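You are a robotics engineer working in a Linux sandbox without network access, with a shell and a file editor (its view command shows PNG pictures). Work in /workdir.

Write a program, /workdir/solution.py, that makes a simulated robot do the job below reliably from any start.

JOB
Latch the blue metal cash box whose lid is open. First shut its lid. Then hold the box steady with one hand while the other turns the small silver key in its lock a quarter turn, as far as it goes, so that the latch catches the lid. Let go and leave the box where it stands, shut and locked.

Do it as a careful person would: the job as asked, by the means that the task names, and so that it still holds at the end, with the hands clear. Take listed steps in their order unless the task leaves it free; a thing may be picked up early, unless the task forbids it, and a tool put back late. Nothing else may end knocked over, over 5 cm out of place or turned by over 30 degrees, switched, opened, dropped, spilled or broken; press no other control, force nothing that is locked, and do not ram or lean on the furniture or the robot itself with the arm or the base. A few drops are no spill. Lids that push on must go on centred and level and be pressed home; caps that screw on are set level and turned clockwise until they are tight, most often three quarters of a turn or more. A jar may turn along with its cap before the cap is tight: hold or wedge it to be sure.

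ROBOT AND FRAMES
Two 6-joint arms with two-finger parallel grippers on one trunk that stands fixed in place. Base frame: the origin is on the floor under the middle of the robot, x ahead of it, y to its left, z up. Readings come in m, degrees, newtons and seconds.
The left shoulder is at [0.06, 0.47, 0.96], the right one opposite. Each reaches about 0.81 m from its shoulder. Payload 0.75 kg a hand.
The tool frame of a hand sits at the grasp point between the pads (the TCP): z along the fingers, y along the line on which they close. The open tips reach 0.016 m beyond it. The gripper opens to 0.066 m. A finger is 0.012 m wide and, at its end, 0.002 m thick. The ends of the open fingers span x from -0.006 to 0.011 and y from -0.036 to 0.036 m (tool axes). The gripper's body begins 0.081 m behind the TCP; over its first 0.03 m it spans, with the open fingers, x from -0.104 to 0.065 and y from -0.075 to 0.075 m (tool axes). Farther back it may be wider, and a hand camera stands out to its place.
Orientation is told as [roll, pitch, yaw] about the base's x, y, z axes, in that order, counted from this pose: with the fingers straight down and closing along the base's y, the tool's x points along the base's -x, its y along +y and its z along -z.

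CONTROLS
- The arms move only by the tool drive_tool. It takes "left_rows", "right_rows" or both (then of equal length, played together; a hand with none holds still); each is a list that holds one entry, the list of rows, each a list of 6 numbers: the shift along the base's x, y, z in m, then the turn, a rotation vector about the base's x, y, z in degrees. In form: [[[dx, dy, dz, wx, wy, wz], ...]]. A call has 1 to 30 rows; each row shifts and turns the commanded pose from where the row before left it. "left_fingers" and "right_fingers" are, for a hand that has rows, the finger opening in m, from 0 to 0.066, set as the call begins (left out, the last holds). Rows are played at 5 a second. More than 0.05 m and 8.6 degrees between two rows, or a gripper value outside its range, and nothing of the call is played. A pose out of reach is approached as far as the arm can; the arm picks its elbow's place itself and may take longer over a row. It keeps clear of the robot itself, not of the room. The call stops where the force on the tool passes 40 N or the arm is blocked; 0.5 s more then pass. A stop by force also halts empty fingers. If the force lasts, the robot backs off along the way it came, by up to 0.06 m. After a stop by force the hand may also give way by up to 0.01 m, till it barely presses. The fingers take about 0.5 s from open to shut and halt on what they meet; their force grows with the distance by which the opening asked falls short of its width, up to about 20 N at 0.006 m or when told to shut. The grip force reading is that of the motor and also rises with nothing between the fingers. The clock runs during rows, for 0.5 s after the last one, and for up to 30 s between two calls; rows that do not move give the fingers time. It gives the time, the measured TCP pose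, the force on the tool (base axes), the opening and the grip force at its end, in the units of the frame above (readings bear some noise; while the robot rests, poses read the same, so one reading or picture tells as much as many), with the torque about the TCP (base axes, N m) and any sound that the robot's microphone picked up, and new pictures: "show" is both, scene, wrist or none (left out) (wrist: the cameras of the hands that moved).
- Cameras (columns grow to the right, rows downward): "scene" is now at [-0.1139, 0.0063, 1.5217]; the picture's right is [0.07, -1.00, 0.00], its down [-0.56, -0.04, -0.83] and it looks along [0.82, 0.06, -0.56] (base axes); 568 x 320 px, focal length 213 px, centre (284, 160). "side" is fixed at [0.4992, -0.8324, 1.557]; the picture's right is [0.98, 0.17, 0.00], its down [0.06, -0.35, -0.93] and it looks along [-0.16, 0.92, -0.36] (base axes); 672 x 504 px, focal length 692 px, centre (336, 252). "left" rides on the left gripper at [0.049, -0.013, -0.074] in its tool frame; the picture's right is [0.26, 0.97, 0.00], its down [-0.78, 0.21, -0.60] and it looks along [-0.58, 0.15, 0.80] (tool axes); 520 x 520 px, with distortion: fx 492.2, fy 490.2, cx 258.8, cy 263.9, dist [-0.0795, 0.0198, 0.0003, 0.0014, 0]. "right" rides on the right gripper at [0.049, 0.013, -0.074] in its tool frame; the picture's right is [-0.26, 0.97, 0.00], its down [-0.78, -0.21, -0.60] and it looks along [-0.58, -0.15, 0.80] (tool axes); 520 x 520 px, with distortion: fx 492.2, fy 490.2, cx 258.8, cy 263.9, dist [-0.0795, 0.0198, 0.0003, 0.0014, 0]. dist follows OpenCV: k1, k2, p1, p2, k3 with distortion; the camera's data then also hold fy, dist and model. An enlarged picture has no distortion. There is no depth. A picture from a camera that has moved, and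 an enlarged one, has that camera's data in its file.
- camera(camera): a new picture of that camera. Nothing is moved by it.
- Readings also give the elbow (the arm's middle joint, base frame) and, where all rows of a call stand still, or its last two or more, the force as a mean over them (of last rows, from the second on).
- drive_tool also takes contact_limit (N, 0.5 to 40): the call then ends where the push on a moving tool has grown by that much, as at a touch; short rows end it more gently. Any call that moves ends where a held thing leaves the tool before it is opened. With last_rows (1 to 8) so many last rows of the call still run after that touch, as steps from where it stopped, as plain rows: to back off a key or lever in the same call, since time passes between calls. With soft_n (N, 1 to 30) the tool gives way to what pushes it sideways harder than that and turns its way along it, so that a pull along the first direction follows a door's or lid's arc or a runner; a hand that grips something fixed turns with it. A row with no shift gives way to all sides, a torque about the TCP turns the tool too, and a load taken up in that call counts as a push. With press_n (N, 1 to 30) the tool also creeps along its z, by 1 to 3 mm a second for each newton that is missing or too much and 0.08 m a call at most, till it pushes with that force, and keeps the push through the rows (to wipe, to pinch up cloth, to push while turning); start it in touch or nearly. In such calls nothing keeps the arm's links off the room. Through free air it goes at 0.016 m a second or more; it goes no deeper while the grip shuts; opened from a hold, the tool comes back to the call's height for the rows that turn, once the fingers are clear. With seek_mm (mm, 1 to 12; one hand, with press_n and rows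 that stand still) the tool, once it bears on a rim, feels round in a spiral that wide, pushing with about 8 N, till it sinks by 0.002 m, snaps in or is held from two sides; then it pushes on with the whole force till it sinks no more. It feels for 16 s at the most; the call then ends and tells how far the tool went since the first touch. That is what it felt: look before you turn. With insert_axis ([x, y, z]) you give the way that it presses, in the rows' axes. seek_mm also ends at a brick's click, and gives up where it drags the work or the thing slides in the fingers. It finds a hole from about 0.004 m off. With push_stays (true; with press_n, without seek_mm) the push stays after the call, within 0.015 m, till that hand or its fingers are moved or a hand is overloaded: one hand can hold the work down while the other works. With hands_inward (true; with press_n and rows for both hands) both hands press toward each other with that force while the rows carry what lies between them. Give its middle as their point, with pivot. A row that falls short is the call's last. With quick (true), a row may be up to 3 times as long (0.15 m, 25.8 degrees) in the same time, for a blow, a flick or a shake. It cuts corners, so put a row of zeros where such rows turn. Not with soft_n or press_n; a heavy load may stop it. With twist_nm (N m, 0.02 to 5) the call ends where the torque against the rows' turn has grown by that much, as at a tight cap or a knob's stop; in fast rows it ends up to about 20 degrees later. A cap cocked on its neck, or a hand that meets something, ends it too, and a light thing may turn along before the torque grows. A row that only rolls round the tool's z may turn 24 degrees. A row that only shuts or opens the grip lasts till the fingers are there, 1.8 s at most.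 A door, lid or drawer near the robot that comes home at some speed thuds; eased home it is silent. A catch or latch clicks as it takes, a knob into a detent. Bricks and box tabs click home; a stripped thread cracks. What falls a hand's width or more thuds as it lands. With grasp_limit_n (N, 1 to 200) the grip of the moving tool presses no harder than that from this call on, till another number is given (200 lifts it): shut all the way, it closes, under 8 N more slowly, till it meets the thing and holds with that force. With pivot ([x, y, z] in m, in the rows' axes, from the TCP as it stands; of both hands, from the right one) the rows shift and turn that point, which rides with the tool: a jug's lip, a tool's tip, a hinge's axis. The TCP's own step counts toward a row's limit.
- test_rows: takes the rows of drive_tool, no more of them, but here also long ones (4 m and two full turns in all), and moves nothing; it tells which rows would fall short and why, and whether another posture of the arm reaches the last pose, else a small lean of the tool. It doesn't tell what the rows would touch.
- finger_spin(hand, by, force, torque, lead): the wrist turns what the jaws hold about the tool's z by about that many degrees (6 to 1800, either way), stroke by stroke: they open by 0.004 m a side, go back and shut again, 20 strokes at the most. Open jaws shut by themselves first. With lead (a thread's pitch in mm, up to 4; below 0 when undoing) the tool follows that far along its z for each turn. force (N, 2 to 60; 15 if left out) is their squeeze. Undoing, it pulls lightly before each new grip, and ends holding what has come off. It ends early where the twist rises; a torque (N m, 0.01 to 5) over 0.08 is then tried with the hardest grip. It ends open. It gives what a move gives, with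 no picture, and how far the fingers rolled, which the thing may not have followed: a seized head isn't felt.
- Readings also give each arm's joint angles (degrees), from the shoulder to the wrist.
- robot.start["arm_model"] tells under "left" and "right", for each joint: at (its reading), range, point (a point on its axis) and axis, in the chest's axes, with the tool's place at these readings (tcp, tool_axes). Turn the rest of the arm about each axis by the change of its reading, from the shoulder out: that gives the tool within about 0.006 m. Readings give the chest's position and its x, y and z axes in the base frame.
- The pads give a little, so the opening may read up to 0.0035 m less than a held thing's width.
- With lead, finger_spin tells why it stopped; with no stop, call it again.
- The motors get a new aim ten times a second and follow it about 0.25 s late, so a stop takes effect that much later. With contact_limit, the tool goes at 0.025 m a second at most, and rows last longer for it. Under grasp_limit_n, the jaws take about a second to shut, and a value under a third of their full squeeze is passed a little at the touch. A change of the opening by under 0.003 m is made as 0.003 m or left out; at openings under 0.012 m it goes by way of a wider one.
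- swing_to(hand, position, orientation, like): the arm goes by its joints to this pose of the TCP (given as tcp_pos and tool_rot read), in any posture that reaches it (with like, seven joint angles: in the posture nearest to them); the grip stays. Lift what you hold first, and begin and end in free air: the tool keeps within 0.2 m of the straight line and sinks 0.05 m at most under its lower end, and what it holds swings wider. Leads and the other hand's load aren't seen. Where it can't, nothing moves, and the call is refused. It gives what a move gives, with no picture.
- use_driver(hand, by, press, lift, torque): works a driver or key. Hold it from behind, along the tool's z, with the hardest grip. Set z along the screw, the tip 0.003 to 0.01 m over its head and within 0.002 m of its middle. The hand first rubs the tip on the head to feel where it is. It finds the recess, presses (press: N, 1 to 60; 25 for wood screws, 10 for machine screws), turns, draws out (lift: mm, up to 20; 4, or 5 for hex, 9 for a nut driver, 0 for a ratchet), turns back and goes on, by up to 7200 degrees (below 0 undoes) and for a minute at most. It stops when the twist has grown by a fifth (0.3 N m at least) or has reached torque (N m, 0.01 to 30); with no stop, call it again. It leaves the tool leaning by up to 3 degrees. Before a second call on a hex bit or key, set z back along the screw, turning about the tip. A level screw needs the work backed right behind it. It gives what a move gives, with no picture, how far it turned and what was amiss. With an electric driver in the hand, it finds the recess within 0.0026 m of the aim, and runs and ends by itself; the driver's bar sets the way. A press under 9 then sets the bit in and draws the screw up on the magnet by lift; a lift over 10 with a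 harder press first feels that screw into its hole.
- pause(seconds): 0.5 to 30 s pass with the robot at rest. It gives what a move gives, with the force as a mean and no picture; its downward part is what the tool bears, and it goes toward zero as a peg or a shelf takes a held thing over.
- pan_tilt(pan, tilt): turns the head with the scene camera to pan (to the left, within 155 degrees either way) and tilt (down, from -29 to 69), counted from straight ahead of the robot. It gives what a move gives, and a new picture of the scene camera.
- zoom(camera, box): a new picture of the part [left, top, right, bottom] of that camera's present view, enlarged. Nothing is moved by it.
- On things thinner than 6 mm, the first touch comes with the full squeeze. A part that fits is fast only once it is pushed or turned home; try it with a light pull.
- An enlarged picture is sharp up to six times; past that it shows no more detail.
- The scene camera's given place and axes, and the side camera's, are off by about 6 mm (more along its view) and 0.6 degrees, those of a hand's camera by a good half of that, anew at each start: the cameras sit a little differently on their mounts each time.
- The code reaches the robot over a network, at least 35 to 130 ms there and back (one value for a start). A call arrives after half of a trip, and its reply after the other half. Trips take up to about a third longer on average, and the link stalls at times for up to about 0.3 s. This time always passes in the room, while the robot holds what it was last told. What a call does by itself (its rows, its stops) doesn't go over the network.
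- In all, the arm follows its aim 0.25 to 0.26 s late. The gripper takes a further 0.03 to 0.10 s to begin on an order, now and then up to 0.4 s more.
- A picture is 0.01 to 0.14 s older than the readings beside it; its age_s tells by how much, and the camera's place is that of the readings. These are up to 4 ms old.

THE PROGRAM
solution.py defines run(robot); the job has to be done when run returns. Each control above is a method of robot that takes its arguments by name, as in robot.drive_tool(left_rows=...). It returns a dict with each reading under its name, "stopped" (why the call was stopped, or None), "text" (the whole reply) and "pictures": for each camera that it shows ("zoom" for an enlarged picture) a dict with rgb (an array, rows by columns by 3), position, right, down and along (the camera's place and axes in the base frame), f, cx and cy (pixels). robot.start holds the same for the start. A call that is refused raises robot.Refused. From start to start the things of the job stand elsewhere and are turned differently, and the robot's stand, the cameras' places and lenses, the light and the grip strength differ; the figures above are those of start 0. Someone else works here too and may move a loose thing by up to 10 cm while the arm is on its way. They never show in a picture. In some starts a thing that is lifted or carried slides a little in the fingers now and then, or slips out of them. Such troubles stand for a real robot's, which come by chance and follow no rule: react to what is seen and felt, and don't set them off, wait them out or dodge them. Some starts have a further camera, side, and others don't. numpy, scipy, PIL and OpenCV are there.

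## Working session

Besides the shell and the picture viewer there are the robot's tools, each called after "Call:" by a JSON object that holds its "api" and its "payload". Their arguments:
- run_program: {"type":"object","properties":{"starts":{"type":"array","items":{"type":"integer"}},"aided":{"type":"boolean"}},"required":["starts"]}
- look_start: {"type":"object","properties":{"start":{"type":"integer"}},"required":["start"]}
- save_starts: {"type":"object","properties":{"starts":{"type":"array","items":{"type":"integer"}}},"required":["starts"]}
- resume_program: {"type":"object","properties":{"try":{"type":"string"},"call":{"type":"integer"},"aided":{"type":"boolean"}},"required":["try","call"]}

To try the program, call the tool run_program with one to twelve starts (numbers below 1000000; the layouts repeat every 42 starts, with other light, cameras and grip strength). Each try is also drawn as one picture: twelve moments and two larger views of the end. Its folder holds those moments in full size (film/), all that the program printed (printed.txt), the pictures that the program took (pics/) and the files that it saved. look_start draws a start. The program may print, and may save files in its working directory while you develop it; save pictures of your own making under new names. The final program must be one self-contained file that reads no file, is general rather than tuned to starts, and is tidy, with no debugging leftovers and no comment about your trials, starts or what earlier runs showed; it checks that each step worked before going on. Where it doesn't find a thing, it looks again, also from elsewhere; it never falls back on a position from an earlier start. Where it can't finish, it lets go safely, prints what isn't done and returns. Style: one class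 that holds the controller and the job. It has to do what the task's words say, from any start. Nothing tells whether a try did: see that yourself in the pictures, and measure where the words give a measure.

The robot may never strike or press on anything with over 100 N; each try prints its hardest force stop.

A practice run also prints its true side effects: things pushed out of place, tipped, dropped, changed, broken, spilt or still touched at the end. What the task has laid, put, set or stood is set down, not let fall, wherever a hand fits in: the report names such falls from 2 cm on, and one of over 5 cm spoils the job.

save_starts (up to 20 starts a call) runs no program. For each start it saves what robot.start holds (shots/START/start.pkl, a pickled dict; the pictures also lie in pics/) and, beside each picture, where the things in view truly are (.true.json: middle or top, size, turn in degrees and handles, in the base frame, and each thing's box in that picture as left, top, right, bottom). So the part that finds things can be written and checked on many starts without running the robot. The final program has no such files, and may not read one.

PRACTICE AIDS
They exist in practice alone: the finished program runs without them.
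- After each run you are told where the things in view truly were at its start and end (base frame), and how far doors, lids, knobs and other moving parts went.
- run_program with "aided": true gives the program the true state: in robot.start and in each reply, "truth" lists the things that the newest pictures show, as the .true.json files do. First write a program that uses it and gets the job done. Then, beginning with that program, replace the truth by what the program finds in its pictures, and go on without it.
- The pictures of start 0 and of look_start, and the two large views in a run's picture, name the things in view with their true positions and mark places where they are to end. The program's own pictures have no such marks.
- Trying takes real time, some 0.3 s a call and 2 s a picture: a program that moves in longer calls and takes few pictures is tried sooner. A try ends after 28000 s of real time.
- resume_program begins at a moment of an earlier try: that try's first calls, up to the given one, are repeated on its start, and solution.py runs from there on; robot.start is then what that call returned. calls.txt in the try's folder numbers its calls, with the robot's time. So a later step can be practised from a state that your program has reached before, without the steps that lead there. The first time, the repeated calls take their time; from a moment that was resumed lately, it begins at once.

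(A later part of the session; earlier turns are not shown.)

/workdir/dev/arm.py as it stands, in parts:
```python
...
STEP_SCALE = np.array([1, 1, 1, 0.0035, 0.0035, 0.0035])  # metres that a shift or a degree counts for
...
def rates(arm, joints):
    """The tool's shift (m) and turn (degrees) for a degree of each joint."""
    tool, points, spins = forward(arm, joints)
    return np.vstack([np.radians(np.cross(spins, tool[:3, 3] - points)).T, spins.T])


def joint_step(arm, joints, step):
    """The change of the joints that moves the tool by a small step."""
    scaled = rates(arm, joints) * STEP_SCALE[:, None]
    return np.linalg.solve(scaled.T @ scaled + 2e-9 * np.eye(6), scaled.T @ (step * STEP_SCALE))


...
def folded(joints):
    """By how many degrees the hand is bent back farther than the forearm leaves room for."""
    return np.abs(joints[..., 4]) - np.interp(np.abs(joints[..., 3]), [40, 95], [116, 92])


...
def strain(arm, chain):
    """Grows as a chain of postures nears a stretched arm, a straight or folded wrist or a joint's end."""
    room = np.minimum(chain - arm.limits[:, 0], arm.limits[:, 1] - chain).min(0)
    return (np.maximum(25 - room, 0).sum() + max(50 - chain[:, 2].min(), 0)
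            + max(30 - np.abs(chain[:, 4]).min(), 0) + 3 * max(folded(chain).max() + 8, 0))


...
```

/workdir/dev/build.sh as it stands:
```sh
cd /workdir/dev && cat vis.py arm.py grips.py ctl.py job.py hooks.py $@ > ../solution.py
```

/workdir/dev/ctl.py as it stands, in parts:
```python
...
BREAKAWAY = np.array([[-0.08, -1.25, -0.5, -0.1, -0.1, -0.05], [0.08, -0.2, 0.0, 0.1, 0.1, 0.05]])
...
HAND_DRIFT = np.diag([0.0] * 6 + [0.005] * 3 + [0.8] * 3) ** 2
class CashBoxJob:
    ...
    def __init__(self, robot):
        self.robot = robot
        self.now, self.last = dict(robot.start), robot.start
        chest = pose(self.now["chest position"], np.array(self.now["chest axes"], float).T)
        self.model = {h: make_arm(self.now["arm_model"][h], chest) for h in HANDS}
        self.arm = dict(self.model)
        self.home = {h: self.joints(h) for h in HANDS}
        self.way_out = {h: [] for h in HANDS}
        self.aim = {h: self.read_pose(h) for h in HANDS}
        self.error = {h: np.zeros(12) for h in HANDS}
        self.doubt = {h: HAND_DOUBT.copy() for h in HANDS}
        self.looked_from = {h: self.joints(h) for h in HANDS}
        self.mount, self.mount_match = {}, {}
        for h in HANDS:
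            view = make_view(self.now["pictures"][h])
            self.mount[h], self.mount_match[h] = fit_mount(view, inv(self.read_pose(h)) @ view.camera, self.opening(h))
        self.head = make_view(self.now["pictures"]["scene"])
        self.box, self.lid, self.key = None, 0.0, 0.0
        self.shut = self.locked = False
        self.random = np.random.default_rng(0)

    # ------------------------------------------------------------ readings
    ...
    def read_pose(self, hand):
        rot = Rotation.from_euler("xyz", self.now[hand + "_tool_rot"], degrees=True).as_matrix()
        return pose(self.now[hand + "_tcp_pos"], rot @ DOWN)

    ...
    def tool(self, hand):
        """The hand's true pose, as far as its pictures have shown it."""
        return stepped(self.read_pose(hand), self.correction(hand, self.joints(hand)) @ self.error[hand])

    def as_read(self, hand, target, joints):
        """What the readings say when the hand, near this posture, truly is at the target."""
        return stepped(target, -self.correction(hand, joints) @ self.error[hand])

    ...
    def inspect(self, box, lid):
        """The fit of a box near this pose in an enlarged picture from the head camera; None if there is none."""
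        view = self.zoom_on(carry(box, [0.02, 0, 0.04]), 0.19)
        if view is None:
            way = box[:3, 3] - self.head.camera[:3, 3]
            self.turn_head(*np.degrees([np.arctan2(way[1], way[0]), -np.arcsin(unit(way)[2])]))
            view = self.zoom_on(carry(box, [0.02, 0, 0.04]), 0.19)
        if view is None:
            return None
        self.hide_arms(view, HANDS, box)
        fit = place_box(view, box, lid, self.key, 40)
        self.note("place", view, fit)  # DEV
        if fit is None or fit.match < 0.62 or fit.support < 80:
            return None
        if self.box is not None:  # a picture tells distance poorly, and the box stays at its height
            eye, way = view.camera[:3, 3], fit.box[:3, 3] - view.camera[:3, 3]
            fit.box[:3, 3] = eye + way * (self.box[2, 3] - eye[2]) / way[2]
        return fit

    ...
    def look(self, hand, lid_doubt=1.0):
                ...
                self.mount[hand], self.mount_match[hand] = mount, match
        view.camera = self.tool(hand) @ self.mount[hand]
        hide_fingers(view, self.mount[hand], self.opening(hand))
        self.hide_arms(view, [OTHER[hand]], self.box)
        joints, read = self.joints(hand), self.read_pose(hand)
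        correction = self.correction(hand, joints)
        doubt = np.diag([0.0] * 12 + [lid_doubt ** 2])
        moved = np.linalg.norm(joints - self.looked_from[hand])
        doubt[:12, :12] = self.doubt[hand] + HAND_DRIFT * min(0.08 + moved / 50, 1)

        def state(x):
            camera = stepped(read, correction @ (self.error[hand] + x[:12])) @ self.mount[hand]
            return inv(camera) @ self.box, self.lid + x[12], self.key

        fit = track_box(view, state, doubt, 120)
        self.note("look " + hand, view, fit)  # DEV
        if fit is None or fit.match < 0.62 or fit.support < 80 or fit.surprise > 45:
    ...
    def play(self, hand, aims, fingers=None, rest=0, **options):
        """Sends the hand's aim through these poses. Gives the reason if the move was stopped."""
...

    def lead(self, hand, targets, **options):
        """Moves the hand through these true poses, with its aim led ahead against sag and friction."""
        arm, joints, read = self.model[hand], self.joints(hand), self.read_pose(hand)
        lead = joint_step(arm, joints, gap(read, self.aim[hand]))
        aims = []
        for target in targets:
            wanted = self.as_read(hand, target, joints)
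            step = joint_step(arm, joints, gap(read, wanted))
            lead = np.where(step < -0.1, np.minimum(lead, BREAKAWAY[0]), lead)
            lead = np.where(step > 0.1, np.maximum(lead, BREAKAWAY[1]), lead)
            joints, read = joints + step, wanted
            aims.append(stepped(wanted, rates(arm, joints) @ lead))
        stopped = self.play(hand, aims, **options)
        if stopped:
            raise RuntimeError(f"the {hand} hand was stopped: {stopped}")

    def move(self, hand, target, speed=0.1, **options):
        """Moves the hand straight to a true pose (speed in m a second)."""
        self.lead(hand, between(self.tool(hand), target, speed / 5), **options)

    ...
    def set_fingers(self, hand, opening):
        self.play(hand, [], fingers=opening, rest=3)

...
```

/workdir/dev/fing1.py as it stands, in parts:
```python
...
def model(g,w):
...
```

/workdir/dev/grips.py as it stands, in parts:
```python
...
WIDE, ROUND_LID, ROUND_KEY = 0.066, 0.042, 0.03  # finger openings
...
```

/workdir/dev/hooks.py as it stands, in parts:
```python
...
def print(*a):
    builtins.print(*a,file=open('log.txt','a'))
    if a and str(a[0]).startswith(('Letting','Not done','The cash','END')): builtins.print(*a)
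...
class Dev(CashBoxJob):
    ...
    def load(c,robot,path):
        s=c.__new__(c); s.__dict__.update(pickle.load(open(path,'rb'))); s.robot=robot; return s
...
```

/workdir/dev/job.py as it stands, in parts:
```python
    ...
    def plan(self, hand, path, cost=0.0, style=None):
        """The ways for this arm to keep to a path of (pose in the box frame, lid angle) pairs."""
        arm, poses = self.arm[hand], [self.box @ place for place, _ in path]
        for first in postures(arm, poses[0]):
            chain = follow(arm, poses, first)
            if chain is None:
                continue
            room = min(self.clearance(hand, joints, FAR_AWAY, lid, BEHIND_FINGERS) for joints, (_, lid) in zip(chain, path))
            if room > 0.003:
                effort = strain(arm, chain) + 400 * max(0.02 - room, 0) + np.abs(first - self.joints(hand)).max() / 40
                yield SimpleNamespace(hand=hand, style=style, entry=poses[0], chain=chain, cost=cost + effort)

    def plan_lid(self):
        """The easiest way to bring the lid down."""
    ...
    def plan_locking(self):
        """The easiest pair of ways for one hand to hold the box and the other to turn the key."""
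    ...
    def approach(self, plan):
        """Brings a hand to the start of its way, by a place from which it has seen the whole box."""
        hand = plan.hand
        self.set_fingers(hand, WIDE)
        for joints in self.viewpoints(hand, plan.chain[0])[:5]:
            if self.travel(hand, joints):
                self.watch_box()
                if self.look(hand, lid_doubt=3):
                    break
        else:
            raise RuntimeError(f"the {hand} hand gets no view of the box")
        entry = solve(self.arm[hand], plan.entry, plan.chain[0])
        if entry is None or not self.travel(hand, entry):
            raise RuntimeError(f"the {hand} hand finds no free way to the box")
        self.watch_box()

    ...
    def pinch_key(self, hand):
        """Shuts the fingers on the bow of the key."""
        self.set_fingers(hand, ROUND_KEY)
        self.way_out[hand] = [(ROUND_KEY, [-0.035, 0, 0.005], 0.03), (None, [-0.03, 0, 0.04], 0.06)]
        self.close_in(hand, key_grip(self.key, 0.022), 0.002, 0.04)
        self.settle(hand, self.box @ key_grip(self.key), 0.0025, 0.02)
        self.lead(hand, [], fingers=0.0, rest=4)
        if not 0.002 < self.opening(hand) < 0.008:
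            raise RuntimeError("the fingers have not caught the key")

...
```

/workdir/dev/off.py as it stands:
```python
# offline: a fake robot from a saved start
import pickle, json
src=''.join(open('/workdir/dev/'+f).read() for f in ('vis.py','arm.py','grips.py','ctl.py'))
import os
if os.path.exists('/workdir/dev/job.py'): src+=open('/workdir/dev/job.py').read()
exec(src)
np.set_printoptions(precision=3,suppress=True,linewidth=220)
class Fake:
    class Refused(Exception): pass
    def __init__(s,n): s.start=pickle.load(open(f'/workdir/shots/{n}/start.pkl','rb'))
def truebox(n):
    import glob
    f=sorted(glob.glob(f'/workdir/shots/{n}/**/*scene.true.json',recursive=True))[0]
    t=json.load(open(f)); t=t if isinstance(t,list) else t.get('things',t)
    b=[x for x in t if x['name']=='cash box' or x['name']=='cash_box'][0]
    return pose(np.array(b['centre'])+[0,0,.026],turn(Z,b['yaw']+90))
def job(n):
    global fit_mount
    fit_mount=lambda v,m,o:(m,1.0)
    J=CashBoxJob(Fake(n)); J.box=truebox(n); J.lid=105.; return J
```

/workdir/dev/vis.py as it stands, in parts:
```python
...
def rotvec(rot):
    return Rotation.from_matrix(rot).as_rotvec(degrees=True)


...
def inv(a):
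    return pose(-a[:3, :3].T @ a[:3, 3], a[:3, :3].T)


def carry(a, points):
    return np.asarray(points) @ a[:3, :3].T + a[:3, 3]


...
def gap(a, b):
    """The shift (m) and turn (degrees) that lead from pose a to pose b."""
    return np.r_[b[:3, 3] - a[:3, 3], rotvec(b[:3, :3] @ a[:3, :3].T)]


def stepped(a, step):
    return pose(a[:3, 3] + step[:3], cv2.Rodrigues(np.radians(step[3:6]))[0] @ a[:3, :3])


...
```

View /tmp/m.png

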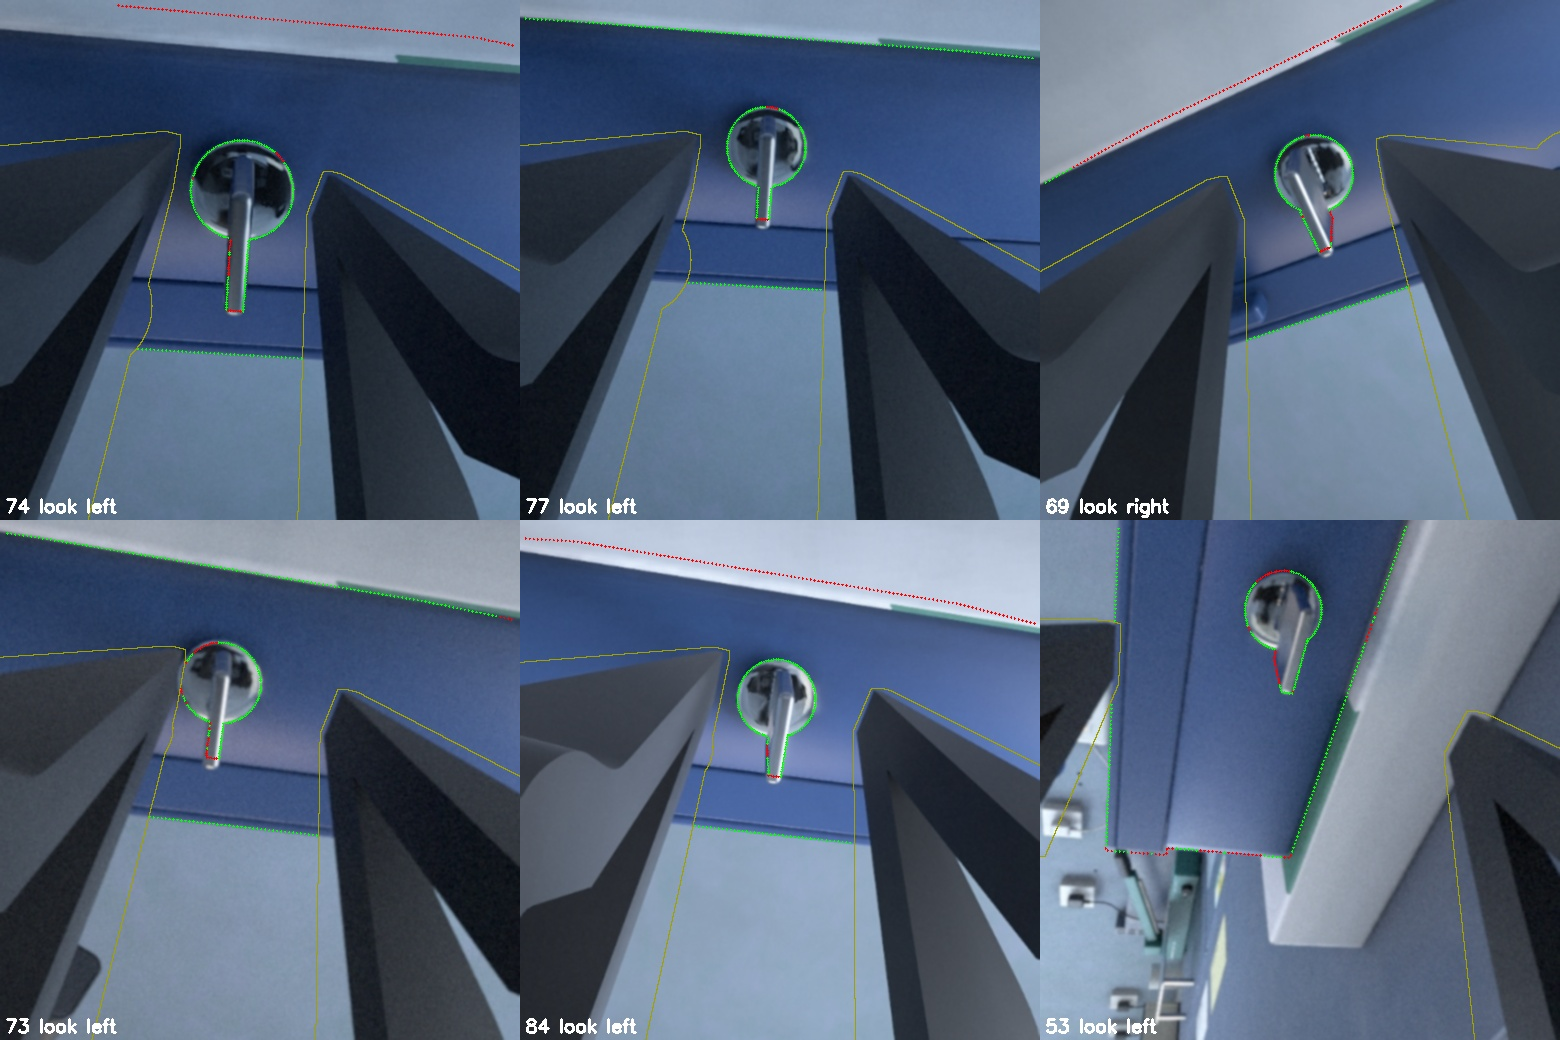

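```bash
cd /workdir/dev && cat > t16.py <<'EOF'
import pickle,glob,numpy as np
np.set_printoptions(precision=1,suppress=True,linewidth=200)
R=[]
for f in sorted(glob.glob('../runs/01[4-9]*/moves.pkl')):
    h=open(f,'rb')
    while True:
        try: d=pickle.load(h)
        except EOFError: break
        R.append((np.linalg.norm(d['F']),d['j1'],f[8:-10],d['n'],d['opts'],d['F']))
R.sort(key=lambda r:-r[0])
for r in R[:14]: print(round(r[0]),*r[1:])
e=np.array([r[1][2] for r in R]); F=np.array([r[0] for r in R])
for a in range(40,130,10):
    m=(e>=a)&(e<a+10)
    if m.any(): print(a,m.sum(),F[m].max().round())
EOF
python3 t16.py; grep -h "look\|place\|WATCH" ../runs/015_start31/printed.txt | cut -c1-150 | head -14;  grep -h "look\|place\|WATCH" ../runs/015_start19/printed.txt | cut -c1-150 | head -14
```

```text
33 [ 42.2  39.2  52.8  49.6  39.8 124.1] 015_start5 49 ['rest'] [25.3, -20.3, 2.5]
30 [ 9.4 36.5 52.3 67.5 86.8 50.4] 015_start26 16 ['fingers'] [29.5, 5.7, 2.9]
29 [ 12.3  29.4  58.2  56.5  41.9 119.3] 015_start5 14 ['rest'] [28.5, 4.9, 5.5]
29 [ 8.3 40.7 43.1 74.8 75.8 80.4] 015_start26 15 ['fingers'] [-27.9, -3.2, -7.2]
29 [ 3.8 31.8 60.  70.2 90.4 44.7] 015_start5 19 ['fingers'] [28.6, 0.8, 3.2]
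29 [ 29.1  28.8  64.2  25.2  36.4 -27. ] 015_start31 55 ['rest'] [24.2, 14.4, 5.9]
28 [ 2.8 35.3 52.8 79.1 78.6 75.4] 015_start5 18 ['fingers'] [-27.2, 1.1, -6.8]
28 [ 42.8  39.8  51.9  48.2  39.1 123.3] 014_start15 56 ['rest'] [21.3, -18.1, 1.3]
27 [  7.2  31.4  55.5  57.4  48.3 120.2] 014_start15 12 ['rest'] [26.5, 3.0, 4.5]
27 [ 42.2  38.1  57.5  55.2  36.5 117.6] 015_start5 50 ['rest', 'press_n', 'insert_axis', 'push_stays'] [20.2, -16.8, 6.3]
27 [ 46.4  29.8  61.5  36.2  43.3 -44. ] 014_start0 46 ['rest'] [19.0, 18.8, 3.9]
27 [ 17.6  35.6  47.   45.1  42.  129.9] 015_start26 13 ['rest'] [-24.7, -8.1, -7.2]
27 [ 13.1  33.7  51.   50.   43.9 124.2] 015_start26 11 ['rest'] [-25.5, -4.9, -6.4]
27 [12.7 28.8 61.2 56.8 83.1 32. ] 015_start26 18 ['fingers'] [26.2, 2.8, 4.2]
40 3 29.0
50 41 33.0
60 37 29.0
70 24 24.0
80 41 23.0
90 21 20.0
100 34 20.0
110 41 18.0
120 12 14.0
   2 place 0.92 249 [ 0.6578 -0.0882  1.0089] yaw -46.0 lid 105.6 {'lid': 105.0, 'box': [0.645, -0.076, 0.994, -135.0], 'key': 90.0}
   8 place 0.94 257 [ 0.6575 -0.0882  1.0091] yaw -46.0 lid 105.5 {'lid': 105.0, 'box': [0.645, -0.076, 0.994, -135.0], 'key': 90.0}
   WATCH [ 0.  -0.   0.   0.   0.   0.1]
   9 look right 0.86 234 chi 2 change [ -0.4   0.1 -21.2  -2.4   1.    0.7] sd [1.1 1.1 1.7] lid 106.4 key 0.0 {'lid': 105.0, 'box': [0.645, -0.076, 0
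   11 place 0.93 263 [ 0.6574 -0.0883  1.0091] yaw -45.9 lid 105.6 {'lid': 105.0, 'box': [0.645, -0.076, 0.994, -135.0], 'key': 90.0}
   WATCH [-0.1 -0.1  0.   0.   0.   0.1]
   14 look right 0.88 257 chi 2 change [-3.1 -2.4 -0.1  0.7 -0.7  0. ] sd [1.2 1.3 0.4] lid 106.0 key 0.0 {'lid': 105.0, 'box': [0.645, -0.076, 0.994,
   20 look right 0.78 118 chi 1 change [ 3.3  1.6  3.6 -0.5  0.2  0.2] sd [1.2 1.4 1.1] lid 46.7 key 0.0 {'lid': 46.1, 'box': [0.645, -0.076, 0.994, -
   22 look right 0.85 111 chi 1 change [ 1.6  2.   1.8  0.3 -0.1 -0.3] sd [1.1 1.4 1.6] lid 21.1 key 0.0 {'lid': 20.3, 'box': [0.646, -0.077, 0.994, -
   24 look right 0.78 80 chi 1 change [-0.6  0.3  0.1  0.1  0.2 -0. ] sd [0.9 1.2 2. ] lid 5.6 key 0.0 {'lid': 4.7, 'box': [0.646, -0.077, 0.994, -134
   31 look right 0.85 187 chi 2 change [-1.9 -2.1 -2.3 -1.  -0.9  0.5] sd [0.4 1.3 1. ] lid -0.5 key 0.0 {'lid': -0.0, 'box': [0.646, -0.076, 0.994, -
   36 place 1.0 73 [ 0.6599 -0.088   1.0072] yaw -45.1 lid -0.5 {'lid': -0.0, 'box': [0.646, -0.076, 0.994, -135.0], 'key': 90.0}
   38 place 0.48 42 [ 0.7495 -0.1171  0.9443] yaw -45.1 lid 5.0 {'lid': -0.0, 'box': [0.646, -0.076, 0.994, -135.0], 'key': 90.0}
   39 place 0.37 29 [ 0.748  -0.1108  0.9386] yaw -55.4 lid 3.9 {'lid': -0.0, 'box': [0.646, -0.076, 0.994, -135.0], 'key': 90.0}
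   2 place 0.89 242 [ 0.6304 -0.0477  1.0018] yaw -45.2 lid 105.7 {'lid': 105.0, 'box': [0.612, -0.039, 0.994, -135.0], 'key': 90.0}
   8 place 0.91 239 [ 0.6302 -0.0475  1.0018] yaw -45.2 lid 105.8 {'lid': 105.0, 'box': [0.612, -0.039, 0.994, -135.0], 'key': 90.0}
   WATCH [-0.1  0.1  0.   0.   0.   0.1]
   9 look right 0.89 204 chi 4 change [ 14.1 -24.8 -20.5  -1.1   1.9  -3.5] sd [1.1 1.8 2.8] lid 105.3 key 0.0 {'lid': 105.0, 'box': [0.612, -0.039, 0
   11 place 0.92 249 [ 0.6302 -0.0475  1.0018] yaw -45.2 lid 105.8 {'lid': 105.0, 'box': [0.612, -0.039, 0.994, -135.0], 'key': 90.0}
   WATCH [-0.2  0.2  0.   0.   0.   0.1]
   13 look right 0.91 256 chi 4 change [-3.9 -0.5 -5.5  1.4 -0.3  0.1] sd [1.5 1.4 0.5] lid 105.8 key 0.0 {'lid': 105.0, 'box': [0.612, -0.039, 0.994,
   17 look right 0.97 275 chi 1 change [-1.  -0.4  0.8 -0.1 -0.1 -0.1] sd [1.3 1.1 0.3] lid 105.5 key 0.0 {'lid': 105.0, 'box': [0.612, -0.039, 0.994,
   27 look right 0.85 140 chi 3 change [ 5.   3.5  5.1 -0.6  0.3  0.3] sd [1.2 1.3 1.1] lid 47.0 key 0.0 {'lid': 46.6, 'box': [0.612, -0.039, 0.994, -
   29 look right 0.87 159 chi 3 change [ 0.9  2.5  2.9  0.8 -0.3  0.8] sd [0.6 0.7 0.9] lid 22.8 key 0.0 {'lid': 21.9, 'box': [0.612, -0.04, 0.994, -1
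   31 look right 0.63 79 chi 0 change [-0.5  0.4  0.6  0.1 -0.2 -0.1] sd [1.5 2.1 1.1] lid 9.2 key 0.0 {'lid': 4.8, 'box': [0.613, -0.039, 0.994, -134
   37 look right 0.77 175 chi 1 change [-2.4 -1.9 -1.3 -0.3 -0.5 -0.3] sd [0.4 1.2 1. ] lid -0.3 key 0.0 {'lid': -0.0, 'box': [0.613, -0.039, 0.994, -
   42 place 0.9 134 [ 0.6318 -0.0471  1.0011] yaw -44.4 lid -0.6 {'lid': -0.0, 'box': [0.613, -0.039, 0.994, -135.0], 'key': 90.0}
   WATCH [0.4 0.6 0.  0.  0.  0.8]
```

```bash
cd /workdir/dev && python3 - <<'EOF'
s=open('off.py').read()
s=s.replace("exec(src)","exec(src)\nfor _n in ('note','note_key','note_watch','note_turn'): setattr(CashBoxJob,_n,lambda *a:None)")
open('off.py','w').write(s)
EOF
cat > t17.py <<'EOF'
exec(open('off.py').read())
import time,sys
def strain(arm, chain):
    room = np.minimum(chain - arm.limits[:, 0], arm.limits[:, 1] - chain).min(0)
    return (np.maximum(25 - room, 0).sum() + np.interp(chain[:,2].min(),*K)
            + max(30 - np.abs(chain[:, 4]).min(), 0) + 3 * max(folded(chain).max() + 8, 0))
for n in (3,5,15,26,28,31,32,37,23,25):
  for K in (([0,50],[50,0]),([0,50,68],[120,18,0])):
    J=job(n)
    p=J.plan_lid()
    out=f'{n:2d} {J.box[:2,3]} {rotvec(J.box[:3,:3])[2]:4.0f} '
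    out+=f'{p.hand[0]} {p.style} {p.cost:.0f} e{p.chain[:,2].min():.0f}'
    J.lid=0; a,b=J.plan_locking(); 
    out+=f' | hold {a.hand[0]} {a.style} {a.cost:.0f} e{a.chain[:,2].min():.0f} key {b.cost:.0f} e{b.chain[:,2].min():.0f}'
    print(out)
EOF
time python3 t17.py
```

```text
 3 [0.41  0.134]    0 r (-1, -12, 0) 5 e51 | hold r (-1, (-0.012, 0.045), 75, 35, 0) 7 e57 key 28 e120
 3 [0.41  0.134]    0 l (1, -12, 12) 5 e77 | hold r (-1, (-0.028, 0.06), 90, 25, 0) 13 e68 key 28 e120
 5 [ 0.549 -0.15 ]    0 r (-1, -45, 12) 11 e50 | hold l (1, (-0.042, 0.072), 75, 25, 180) 25 e44 key 8 e114
 5 [ 0.549 -0.15 ]    0 r (-1, -45, 12) 29 e50 | hold l (1, (-0.042, 0.072), 60, 25, 0) 42 e51 key 8 e114
15 [ 0.557 -0.15 ]    0 r (-1, -45, 12) 15 e46 | hold l (1, (-0.042, 0.072), 60, 25, 0) 25 e48 key 8 e113
15 [ 0.557 -0.15 ]    0 r (-1, -45, 12) 37 e46 | hold l (1, (-0.042, 0.072), 60, 25, 0) 45 e48 key 8 e113
26 [ 0.56  -0.109]    0 r (-1, -45, 12) 19 e42 | hold l (1, (-0.042, 0.072), 75, 25, 0) 17 e50 key 6 e104
26 [ 0.56  -0.109]    0 r (-1, -45, 12) 45 e42 | hold l (1, (-0.042, 0.072), 75, 25, 180) 33 e53 key 6 e104
28 [0.51  0.145]    0 l (1, -25, 12) 8 e51 | hold r (-1, (-0.028, 0.06), 75, 25, 180) 14 e51 key 8 e117
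28 [0.51  0.145]    0 l (1, -45, 12) 12 e67 | hold r (-1, (-0.042, 0.072), 75, 25, 180) 27 e60 key 8 e117
31 [ 0.645 -0.076]  -45 r (-1, 0, -15) 7 e78 | hold r (-1, (-0.012, 0.045), 105, 35, 180) 8 e51 key 19 e78
31 [ 0.645 -0.076]  -45 r (-1, 0, -15) 7 e78 | hold r (-1, (-0.028, 0.06), 105, 25, 0) 13 e69 key 19 e78
32 [0.485 0.   ]    0 l (1, -25, 0) 8 e59 | hold l (1, (-0.012, 0.045), 75, 45, 0) 4 e58 key 6 e82
32 [0.485 0.   ]    0 l (1, -35, 0) 12 e65 | hold l (1, (-0.012, 0.045), 75, 35, 0) 7 e71 key 6 e82
37 [0.507 0.15 ]    0 l (1, -25, 12) 8 e53 | hold r (-1, (-0.028, 0.06), 75, 25, 180) 14 e50 key 8 e119
37 [0.507 0.15 ]    0 l (1, -45, 12) 11 e68 | hold r (-1, (-0.042, 0.072), 75, 25, 180) 27 e59 key 8 e119
23 [0.46 0.15]    0 l (1, -12, 12) 6 e60 | hold r (-1, (-0.012, 0.045), 75, 25, 0) 10 e52 key 9 e122
23 [0.46 0.15]    0 l (1, -25, 12) 8 e71 | hold r (-1, (-0.028, 0.06), 75, 25, 180) 20 e64 key 9 e122
25 [ 0.535 -0.05 ]    0 r (-1, -35, 0) 10 e50 | hold l (1, (-0.012, 0.045), 75, 25, 0) 10 e57 key 6 e92
25 [ 0.535 -0.05 ]    0 r (-1, -35, 0) 28 e50 | hold l (1, (-0.028, 0.06), 75, 25, 180) 14 e68 key 6 e92
real	0m17.578s
user	0m17.702s
sys	0m0.116s
```

```bash
cd /workdir/dev && cat > t18.py <<'EOF'
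exec(open('off.py').read())
import glob
best={}
for n in range(42):
    B=truebox(n); things={}
    for f in glob.glob(f'/workdir/shots/{n}/**/*.true.json',recursive=True):
        t=json.load(open(f)); t=t if isinstance(t,list) else t.get('things',t)
        for x in t:
            if 'centre' in x and not x['name'].startswith('cash') and 'ream' not in x['name']:
                c=np.array(x['centre']); sz=np.array(x.get('size',[0,0,0]))
                p=carry(inv(B),c); d=np.hypot(*p[:2])
                if x['name'] not in best or d<best[x['name']][0]: best[x['name']]=(round(d,3),n,p.round(3),sz,round(p[2]+sz[2]/2,3))
for k,v in sorted(best.items(),key=lambda kv:kv[1][0]): print(k,*v)
EOF
python3 t18.py
```

```text
pen test card 0.342 30 [ 0.18   0.291 -0.1  ] [0.127 0.076 0.001] -0.099
stock card 0.495 30 [ 0.18   0.461 -0.1  ] [0.127 0.076 0.001] -0.099
pen button 0.539 6 [ 0.374 -0.388  0.068] [0 0 0] 0.068
pocket clip 0.561 6 [ 0.363 -0.427  0.035] [0 0 0] 0.035
sponge 0.588 28 [-0.06   0.585 -0.084] [0 0 0] -0.084
gel pen 0.618 31 [ 0.36  -0.503 -0.007] [0.011 0.013 0.135] 0.06
rubber stamp 0.618 30 [ 0.18   0.591 -0.061] [0.062 0.032 0.078] -0.022
unsealed ruler 0.746 30 [-0.02   0.746 -0.099] [0.038 0.236 0.003] -0.097
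```

View /workdir/runs/015_start31/film.png

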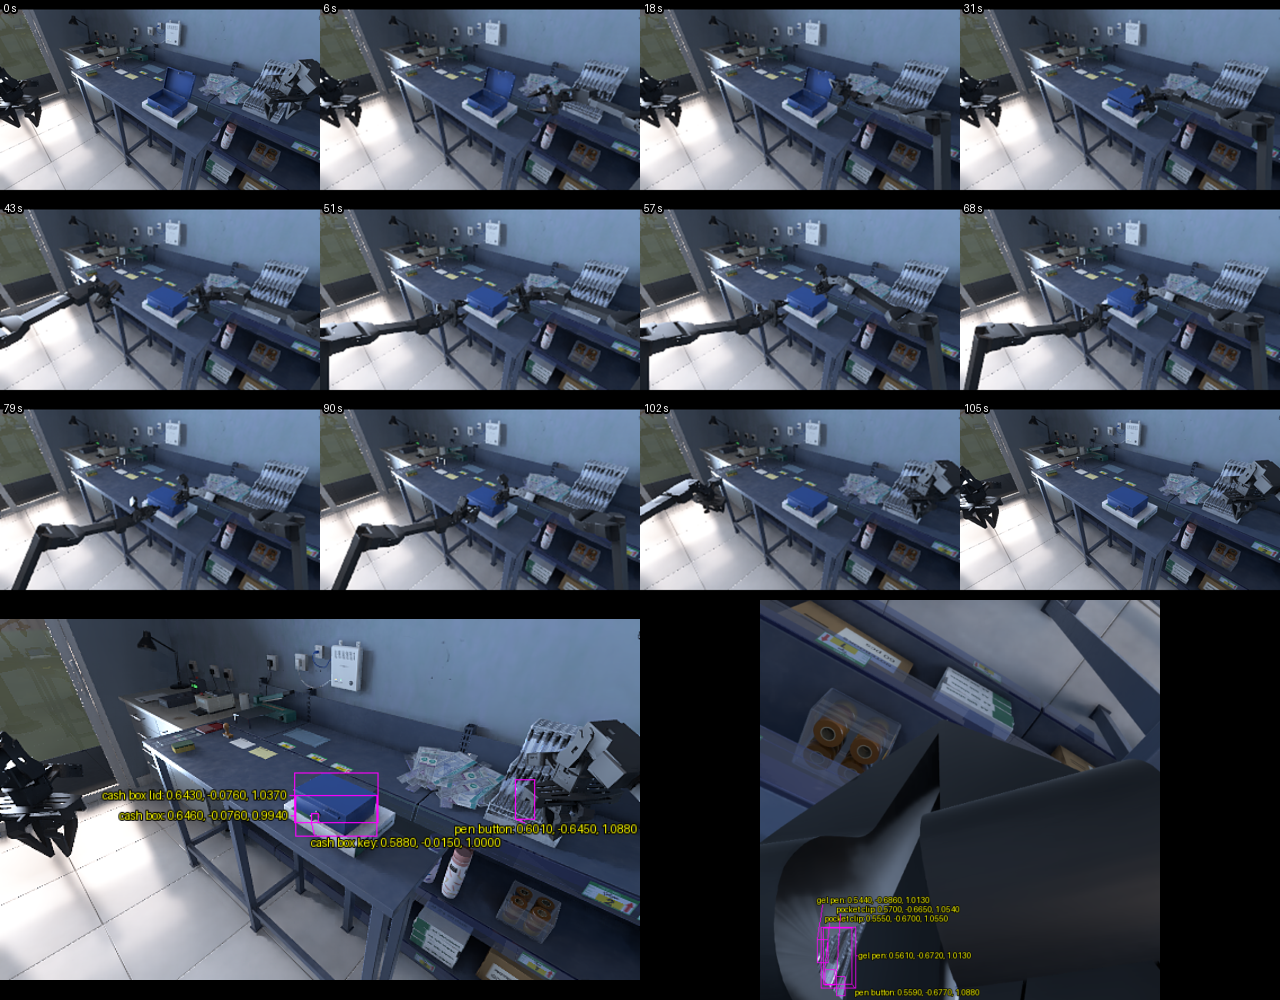

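```bash
cd /workdir/dev && python3 - <<'EOF'
s=open('arm.py').read()
s=s.replace("max(50 - chain[:, 2].min(), 0)","np.interp(chain[:, 2].min(), [0, 50, 62], [100, 9, 0])")
open('arm.py','w').write(s)

s=open('ctl.py').read()
s=s.replace("fit.support < 80","fit.support < 60")
s=s.replace('''        self.shut = self.locked = False
''','''        self.shut = self.locked = False
        self.tried = []
''')
a=s.index('    def lead(self'); b=s.index('    def move(self')
s=s[:a]+'''    def aims_for(self, hand, targets):
        """Where to aim for these true poses: ahead of them, against sag and friction."""
        arm, joints, read = self.model[hand], self.joints(hand), self.read_pose(hand)
        lead = joint_step(arm, joints, gap(read, self.aim[hand]))
        aims = []
        for target in targets:
            wanted = self.as_read(hand, target, joints)
            step = joint_step(arm, joints, gap(read, wanted))
            lead = np.where(step < -0.1, np.minimum(lead, BREAKAWAY[0]), lead)
            lead = np.where(step > 0.1, np.maximum(lead, BREAKAWAY[1]), lead)
            joints, read = joints + step, wanted
            aims.append(stepped(wanted, rates(arm, joints) @ lead))
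        return aims

    def lead(self, hand, targets, **options):
        """Moves the hand through these true poses. The joints' friction alone may stop it, so it goes on once."""
        for _ in range(2):
            stopped = self.play(hand, self.aims_for(hand, targets), **options)
            if not stopped:
                return
            distances = [np.linalg.norm(gap(self.tool(hand), target) * STEP_SCALE) for target in targets]
            targets = targets[np.argmin(distances or [0]):]
        raise RuntimeError(f"the {hand} hand was stopped: {stopped}")

'''+s[b:]
open('ctl.py','w').write(s)

s=open('job.py').read()
s=s.replace('''                yield SimpleNamespace(hand=hand, style=style, entry=poses[0], chain=chain, cost=cost + effort)''','''                effort += 10 * self.tried.count((hand, style))
                yield SimpleNamespace(hand=hand, style=style, entry=poses[0], chain=chain, cost=cost + effort)''')
s=s.replace('''        """The ways for this arm to keep to a path of (pose in the box frame, lid angle) pairs."""''','''        """The ways for this arm to keep to a path of (pose in the box frame, lid angle) pairs.
        A style of grip that has been tried already costs more."""''')
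s=s.replace('''        hand = plan.hand
        self.set_fingers(hand, WIDE)
''','''        hand = plan.hand
        self.tried.append((hand, plan.style))
        self.set_fingers(hand, WIDE)
''')
s=s.replace('''        self.set_fingers(hand, ROUND_KEY)
        seen =''','''        self.set_fingers(hand, ROUND_KEY)
        self.doubt[hand] = self.doubt[hand] + 5 * HAND_DRIFT
        seen =''')
open('job.py','w').write(s)
s=open('ctl.py').read()
s=s.replace("min(0.08 + moved / 50, 1)","min(0.2 + moved / 40, 1.5)")
open('ctl.py','w').write(s)
EOF
sh build.sh
```

```text
(no output)
```

Call:
{"api": "run_program", "payload": {"starts": [1,4,8,9,10,12,13,14], "aided": true}}

```text
start 1: the program ran to its end; ended at 97 s after 81 calls; force stops 0; side effects: none; picture: runs/016_start1/film.png
truly, at the start (base frame, m): cash box lid middle [0.574, 0.066, 1.092], turned to 105.0 degrees (shut 0.0, open 105.0); cash box middle [0.46, 0.067, 0.994], turned -90.0 degrees; cash box key middle [0.376, 0.071, 0.994], turned to 90.0 degrees (shut 0.0, open 90.0); sponge middle [0.4, 0.73, 0.936]; pen test card middle [0.64, 0.41, 0.92], turned -87.0 degrees; stock card middle [0.64, 0.58, 0.92], turned -90.0 degrees
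truly, at the end (base frame, m): cash box lid middle [0.459, 0.068, 1.037], turned to -0.0 degrees (shut 0.0, open 105.0); cash box middle [0.461, 0.07, 0.994], turned -91.0 degrees; cash box key middle [0.377, 0.073, 1.0], turned to 0.0 degrees (shut 0.0, open 90.0); sponge middle [0.4, 0.73, 0.936]; pen test card middle [0.64, 0.41, 0.92], turned -87.0 degrees; stock card middle [0.64, 0.58, 0.92], turned -90.0 degrees
truly, parts that move: cash box lid turns from 0 (shut) to 105 (open) degrees: 105 at the start, -0 to 105 on the way, -0 at the end; cash box key turns from 0 (shut) to 90 (open) degrees: 90 at the start, -0 to 90 on the way, 0 at the end; hang flap turns from 0 (shut) to 150 (open) degrees: -1.8 at the start, -1.8 to -1.8 on the way, -1.8 at the end
The cash box is shut and locked.
END 81 96.0 {'lid': -0.0, 'box': [0.461, 0.07, 0.994, -91.0], 'key': 0.0}

start 4: the program ran to its end; ended at 107 s after 89 calls; force stops 0; side effects: none; picture: runs/016_start4/film.png
truly, at the start (base frame, m): cash box lid middle [0.624, -0.146, 1.092], turned to 105.0 degrees (shut 0.0, open 105.0); cash box middle [0.51, -0.145, 0.994], turned -90.0 degrees; cash box key middle [0.426, -0.141, 0.994], turned to 90.0 degrees (shut 0.0, open 90.0); sponge middle [0.45, 0.68, 0.936]
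truly, at the end (base frame, m): cash box lid middle [0.509, -0.142, 1.037], turned to -0.0 degrees (shut 0.0, open 105.0); cash box middle [0.511, -0.14, 0.994], turned -91.0 degrees; cash box key middle [0.427, -0.137, 1.0], turned to 0.0 degrees (shut 0.0, open 90.0); sponge middle [0.45, 0.68, 0.936]
truly, parts that move: cash box lid turns from 0 (shut) to 105 (open) degrees: 105 at the start, -0 to 105 on the way, -0 at the end; cash box key turns from 0 (shut) to 90 (open) degrees: 90 at the start, -0 to 90 on the way, 0 at the end; pen button slides from 0 (shut) to 7 (open) mm: -0 at the start, -0 to -0 on the way, -0 at the end; hang flap turns from 0 (shut) to 150 (open) degrees: -1.8 at the start, -1.8 to -1.8 on the way, -1.8 at the end
The cash box is shut and locked.
END 89 106.2 {'lid': -0.0, 'box': [0.511, -0.14, 0.994, -91.0], 'key': 0.0}

start 8: the program ran to its end; ended at 110 s after 87 calls; force stops 0; side effects: none; picture: runs/016_start8/film.png
truly, at the start (base frame, m): cash box lid middle [0.574, 0.14, 1.092], turned to 105.0 degrees (shut 0.0, open 105.0); cash box middle [0.46, 0.141, 0.994], turned -90.0 degrees; cash box key middle [0.376, 0.145, 0.994], turned to 90.0 degrees (shut 0.0, open 90.0); pen test card middle [0.64, 0.56, 0.92], turned -87.0 degrees; paper ream middle [0.48, 0.141, 0.944], turned 0.0 degrees
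truly, at the end (base frame, m): cash box lid middle [0.459, 0.138, 1.037], turned to -0.0 degrees (shut 0.0, open 105.0); cash box middle [0.462, 0.139, 0.994], turned -90.0 degrees; cash box key middle [0.378, 0.142, 1.0], turned to 0.0 degrees (shut 0.0, open 90.0); pen test card middle [0.64, 0.56, 0.92], turned -87.0 degrees; paper ream middle [0.48, 0.141, 0.944], turned 0.0 degrees
truly, parts that move: cash box lid turns from 0 (shut) to 105 (open) degrees: 105 at the start, -0 to 105 on the way, -0 at the end; cash box key turns from 0 (shut) to 90 (open) degrees: 90 at the start, -0 to 90 on the way, 0 at the end; hang flap turns from 0 (shut) to 150 (open) degrees: -1.8 at the start, -1.8 to -1.8 on the way, -1.8 at the end; pen button slides from 0 (shut) to 7 (open) mm: -0 at the start, -0 to -0 on the way, -0 at the end
The cash box is shut and locked.
END 87 108.8 {'lid': -0.0, 'box': [0.462, 0.139, 0.994, -90.0], 'key': 0.0}

start 9: the program ran to its end; ended at 97 s after 81 calls; force stops 0; side effects: none; picture: runs/016_start9/film.png
truly, at the start (base frame, m): cash box lid middle [0.574, 0.064, 1.092], turned to 105.0 degrees (shut 0.0, open 105.0); cash box middle [0.46, 0.065, 0.994], turned -90.0 degrees; cash box key middle [0.376, 0.069, 0.994], turned to 90.0 degrees (shut 0.0, open 90.0); sponge middle [0.4, 0.68, 0.936]; stock card middle [0.64, 0.53, 0.92], turned -90.0 degrees; pen test card middle [0.64, 0.36, 0.92], turned -87.0 degrees; rubber stamp middle [0.64, 0.66, 0.959], turned -90.0 degrees; unsealed ruler middle [0.44, 0.815, 0.921], turned -93.0 degrees
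truly, at the end (base frame, m): cash box lid middle [0.458, 0.066, 1.037], turned to -0.0 degrees (shut 0.0, open 105.0); cash box middle [0.46, 0.067, 0.994], turned -91.0 degrees; cash box key middle [0.376, 0.07, 1.0], turned to 0.0 degrees (shut 0.0, open 90.0); sponge middle [0.4, 0.68, 0.936]; stock card middle [0.64, 0.53, 0.92], turned -90.0 degrees; pen test card middle [0.64, 0.36, 0.92], turned -87.0 degrees; rubber stamp middle [0.64, 0.66, 0.959], turned -90.0 degrees; unsealed ruler middle [0.44, 0.815, 0.921], turned -93.0 degrees
truly, parts that move: cash box lid turns from 0 (shut) to 105 (open) degrees: 105 at the start, -0 to 105 on the way, -0 at the end; cash box key turns from 0 (shut) to 90 (open) degrees: 90 at the start, -0 to 90 on the way, 0 at the end; hang flap turns from 0 (shut) to 150 (open) degrees: -1.8 at the start, -1.8 to -1.8 on the way, -1.8 at the end
The cash box is shut and locked.
END 81 96.5 {'lid': -0.0, 'box': [0.46, 0.067, 0.994, -91.0], 'key': 0.0}

start 10: the program ran to its end; ended at 101 s after 81 calls; force stops 0; side effects: none; picture: runs/016_start10/film.png
truly, at the start (base frame, m): cash box lid middle [0.524, 0.107, 1.092], turned to 105.0 degrees (shut 0.0, open 105.0); cash box middle [0.41, 0.108, 0.994], turned -90.0 degrees; cash box key middle [0.326, 0.112, 0.994], turned to 90.0 degrees (shut 0.0, open 90.0); sponge middle [0.35, 0.73, 0.936]; pen test card middle [0.59, 0.41, 0.92], turned -87.0 degrees; stock card middle [0.59, 0.58, 0.92], turned -90.0 degrees; rubber stamp middle [0.59, 0.71, 0.959], turned -90.0 degrees; paper ream middle [0.43, 0.108, 0.944], turned 0.0 degrees
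truly, at the end (base frame, m): cash box lid middle [0.408, 0.106, 1.037], turned to -0.0 degrees (shut 0.0, open 105.0); cash box middle [0.41, 0.108, 0.994], turned -90.0 degrees; cash box key middle [0.326, 0.11, 1.0], turned to 0.0 degrees (shut 0.0, open 90.0); sponge middle [0.35, 0.73, 0.936]; pen test card middle [0.59, 0.41, 0.92], turned -87.0 degrees; stock card middle [0.59, 0.58, 0.92], turned -90.0 degrees; rubber stamp middle [0.59, 0.71, 0.959], turned -90.0 degrees; paper ream middle [0.43, 0.108, 0.944], turned 0.0 degrees
truly, parts that move: cash box lid turns from 0 (shut) to 105 (open) degrees: 105 at the start, -0 to 105 on the way, -0 at the end; cash box key turns from 0 (shut) to 90 (open) degrees: 90 at the start, -0 to 90 on the way, 0 at the end
The cash box is shut and locked.
END 81 100.0 {'lid': -0.0, 'box': [0.41, 0.108, 0.994, -90.0], 'key': 0.0}

start 12: the program ran to its end; ended at 96 s after 83 calls; force stops 0; side effects: none; picture: runs/016_start12/film.png
truly, at the start (base frame, m): cash box lid middle [0.524, -0.061, 1.092], turned to 105.0 degrees (shut 0.0, open 105.0); cash box middle [0.41, -0.06, 0.994], turned -90.0 degrees; cash box key middle [0.326, -0.056, 0.994], turned to 90.0 degrees (shut 0.0, open 90.0); sponge middle [0.35, 0.63, 0.936]; stock card middle [0.59, 0.48, 0.92], turned -90.0 degrees; rubber stamp middle [0.59, 0.61, 0.959], turned -90.0 degrees; unsealed ruler middle [0.39, 0.765, 0.921], turned -93.0 degrees; pen test card middle [0.59, 0.31, 0.92], turned -87.0 degrees; unsealed ruler middle [0.39, 0.82, 0.921], turned -86.0 degrees
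truly, at the end (base frame, m): cash box lid middle [0.409, -0.057, 1.037], turned to -0.0 degrees (shut 0.0, open 105.0); cash box middle [0.412, -0.056, 0.994], turned -91.0 degrees; cash box key middle [0.327, -0.053, 1.0], turned to 0.0 degrees (shut 0.0, open 90.0); sponge middle [0.35, 0.63, 0.936]; stock card middle [0.59, 0.48, 0.92], turned -90.0 degrees; rubber stamp middle [0.59, 0.61, 0.959], turned -90.0 degrees; unsealed ruler middle [0.39, 0.765, 0.921], turned -93.0 degrees; pen test card middle [0.59, 0.31, 0.92], turned -87.0 degrees; unsealed ruler middle [0.39, 0.82, 0.921], turned -86.0 degrees
truly, parts that move: cash box lid turns from 0 (shut) to 105 (open) degrees: 105 at the start, -0 to 105 on the way, -0 at the end; cash box key turns from 0 (shut) to 90 (open) degrees: 90 at the start, -0 to 90 on the way, 0 at the end; hang flap turns from 0 (shut) to 150 (open) degrees: -1.8 at the start, -1.8 to -1.8 on the way, -1.8 at the end
The cash box is shut and locked.
END 83 95.4 {'lid': -0.0, 'box': [0.412, -0.056, 0.994, -91.0], 'key': 0.0}

start 13: the program ran to its end; ended at 106 s after 92 calls; force stops 0; side effects: none; picture: runs/016_start13/film.png
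truly, at the start (base frame, m): cash box lid middle [0.574, 0.067, 1.092], turned to 105.0 degrees (shut 0.0, open 105.0); cash box middle [0.46, 0.068, 0.994], turned -90.0 degrees; cash box key middle [0.376, 0.072, 0.994], turned to 90.0 degrees (shut 0.0, open 90.0); sponge middle [0.4, 0.78, 0.936]; pen test card middle [0.64, 0.46, 0.92], turned -87.0 degrees; stock card middle [0.64, 0.63, 0.92], turned -90.0 degrees
truly, at the end (base frame, m): cash box lid middle [0.456, 0.067, 1.037], turned to -0.0 degrees (shut 0.0, open 105.0); cash box middle [0.459, 0.069, 0.994], turned -90.0 degrees; cash box key middle [0.374, 0.071, 1.0], turned to 0.0 degrees (shut 0.0, open 90.0); sponge middle [0.4, 0.78, 0.936]; pen test card middle [0.64, 0.46, 0.92], turned -87.0 degrees; stock card middle [0.64, 0.63, 0.92], turned -90.0 degrees
truly, parts that move: cash box lid turns from 0 (shut) to 105 (open) degrees: 105 at the start, -0 to 105 on the way, -0 at the end; cash box key turns from 0 (shut) to 90 (open) degrees: 90 at the start, -0 to 90 on the way, 0 at the end
The cash box is shut and locked.
END 92 105.5 {'lid': -0.0, 'box': [0.459, 0.069, 0.994, -90.0], 'key': 0.0}

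start 14: the program ran to its end; ended at 103 s after 85 calls; force stops 0; side effects: none; picture: runs/016_start14/film.png
truly, at the start (base frame, m): cash box lid middle [0.624, -0.082, 1.092], turned to 105.0 degrees (shut 0.0, open 105.0); cash box middle [0.51, -0.081, 0.994], turned -90.0 degrees; cash box key middle [0.426, -0.077, 0.994], turned to 90.0 degrees (shut 0.0, open 90.0); sponge middle [0.45, 0.78, 0.936]
truly, at the end (base frame, m): cash box lid middle [0.509, -0.08, 1.037], turned to -0.0 degrees (shut 0.0, open 105.0); cash box middle [0.512, -0.079, 0.994], turned -91.0 degrees; cash box key middle [0.428, -0.076, 1.0], turned to 0.0 degrees (shut 0.0, open 90.0); sponge middle [0.45, 0.78, 0.936]
truly, parts that move: cash box lid turns from 0 (shut) to 105 (open) degrees: 105 at the start, -0 to 105 on the way, -0 at the end; cash box key turns from 0 (shut) to 90 (open) degrees: 90 at the start, -0 to 90 on the way, 0 at the end; pen button slides from 0 (shut) to 7 (open) mm: -0 at the start, -0 to -0 on the way, -0 at the end
The cash box is shut and locked.
END 85 102.4 {'lid': -0.0, 'box': [0.512, -0.079, 0.994, -91.0], 'key': 0.0}
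```

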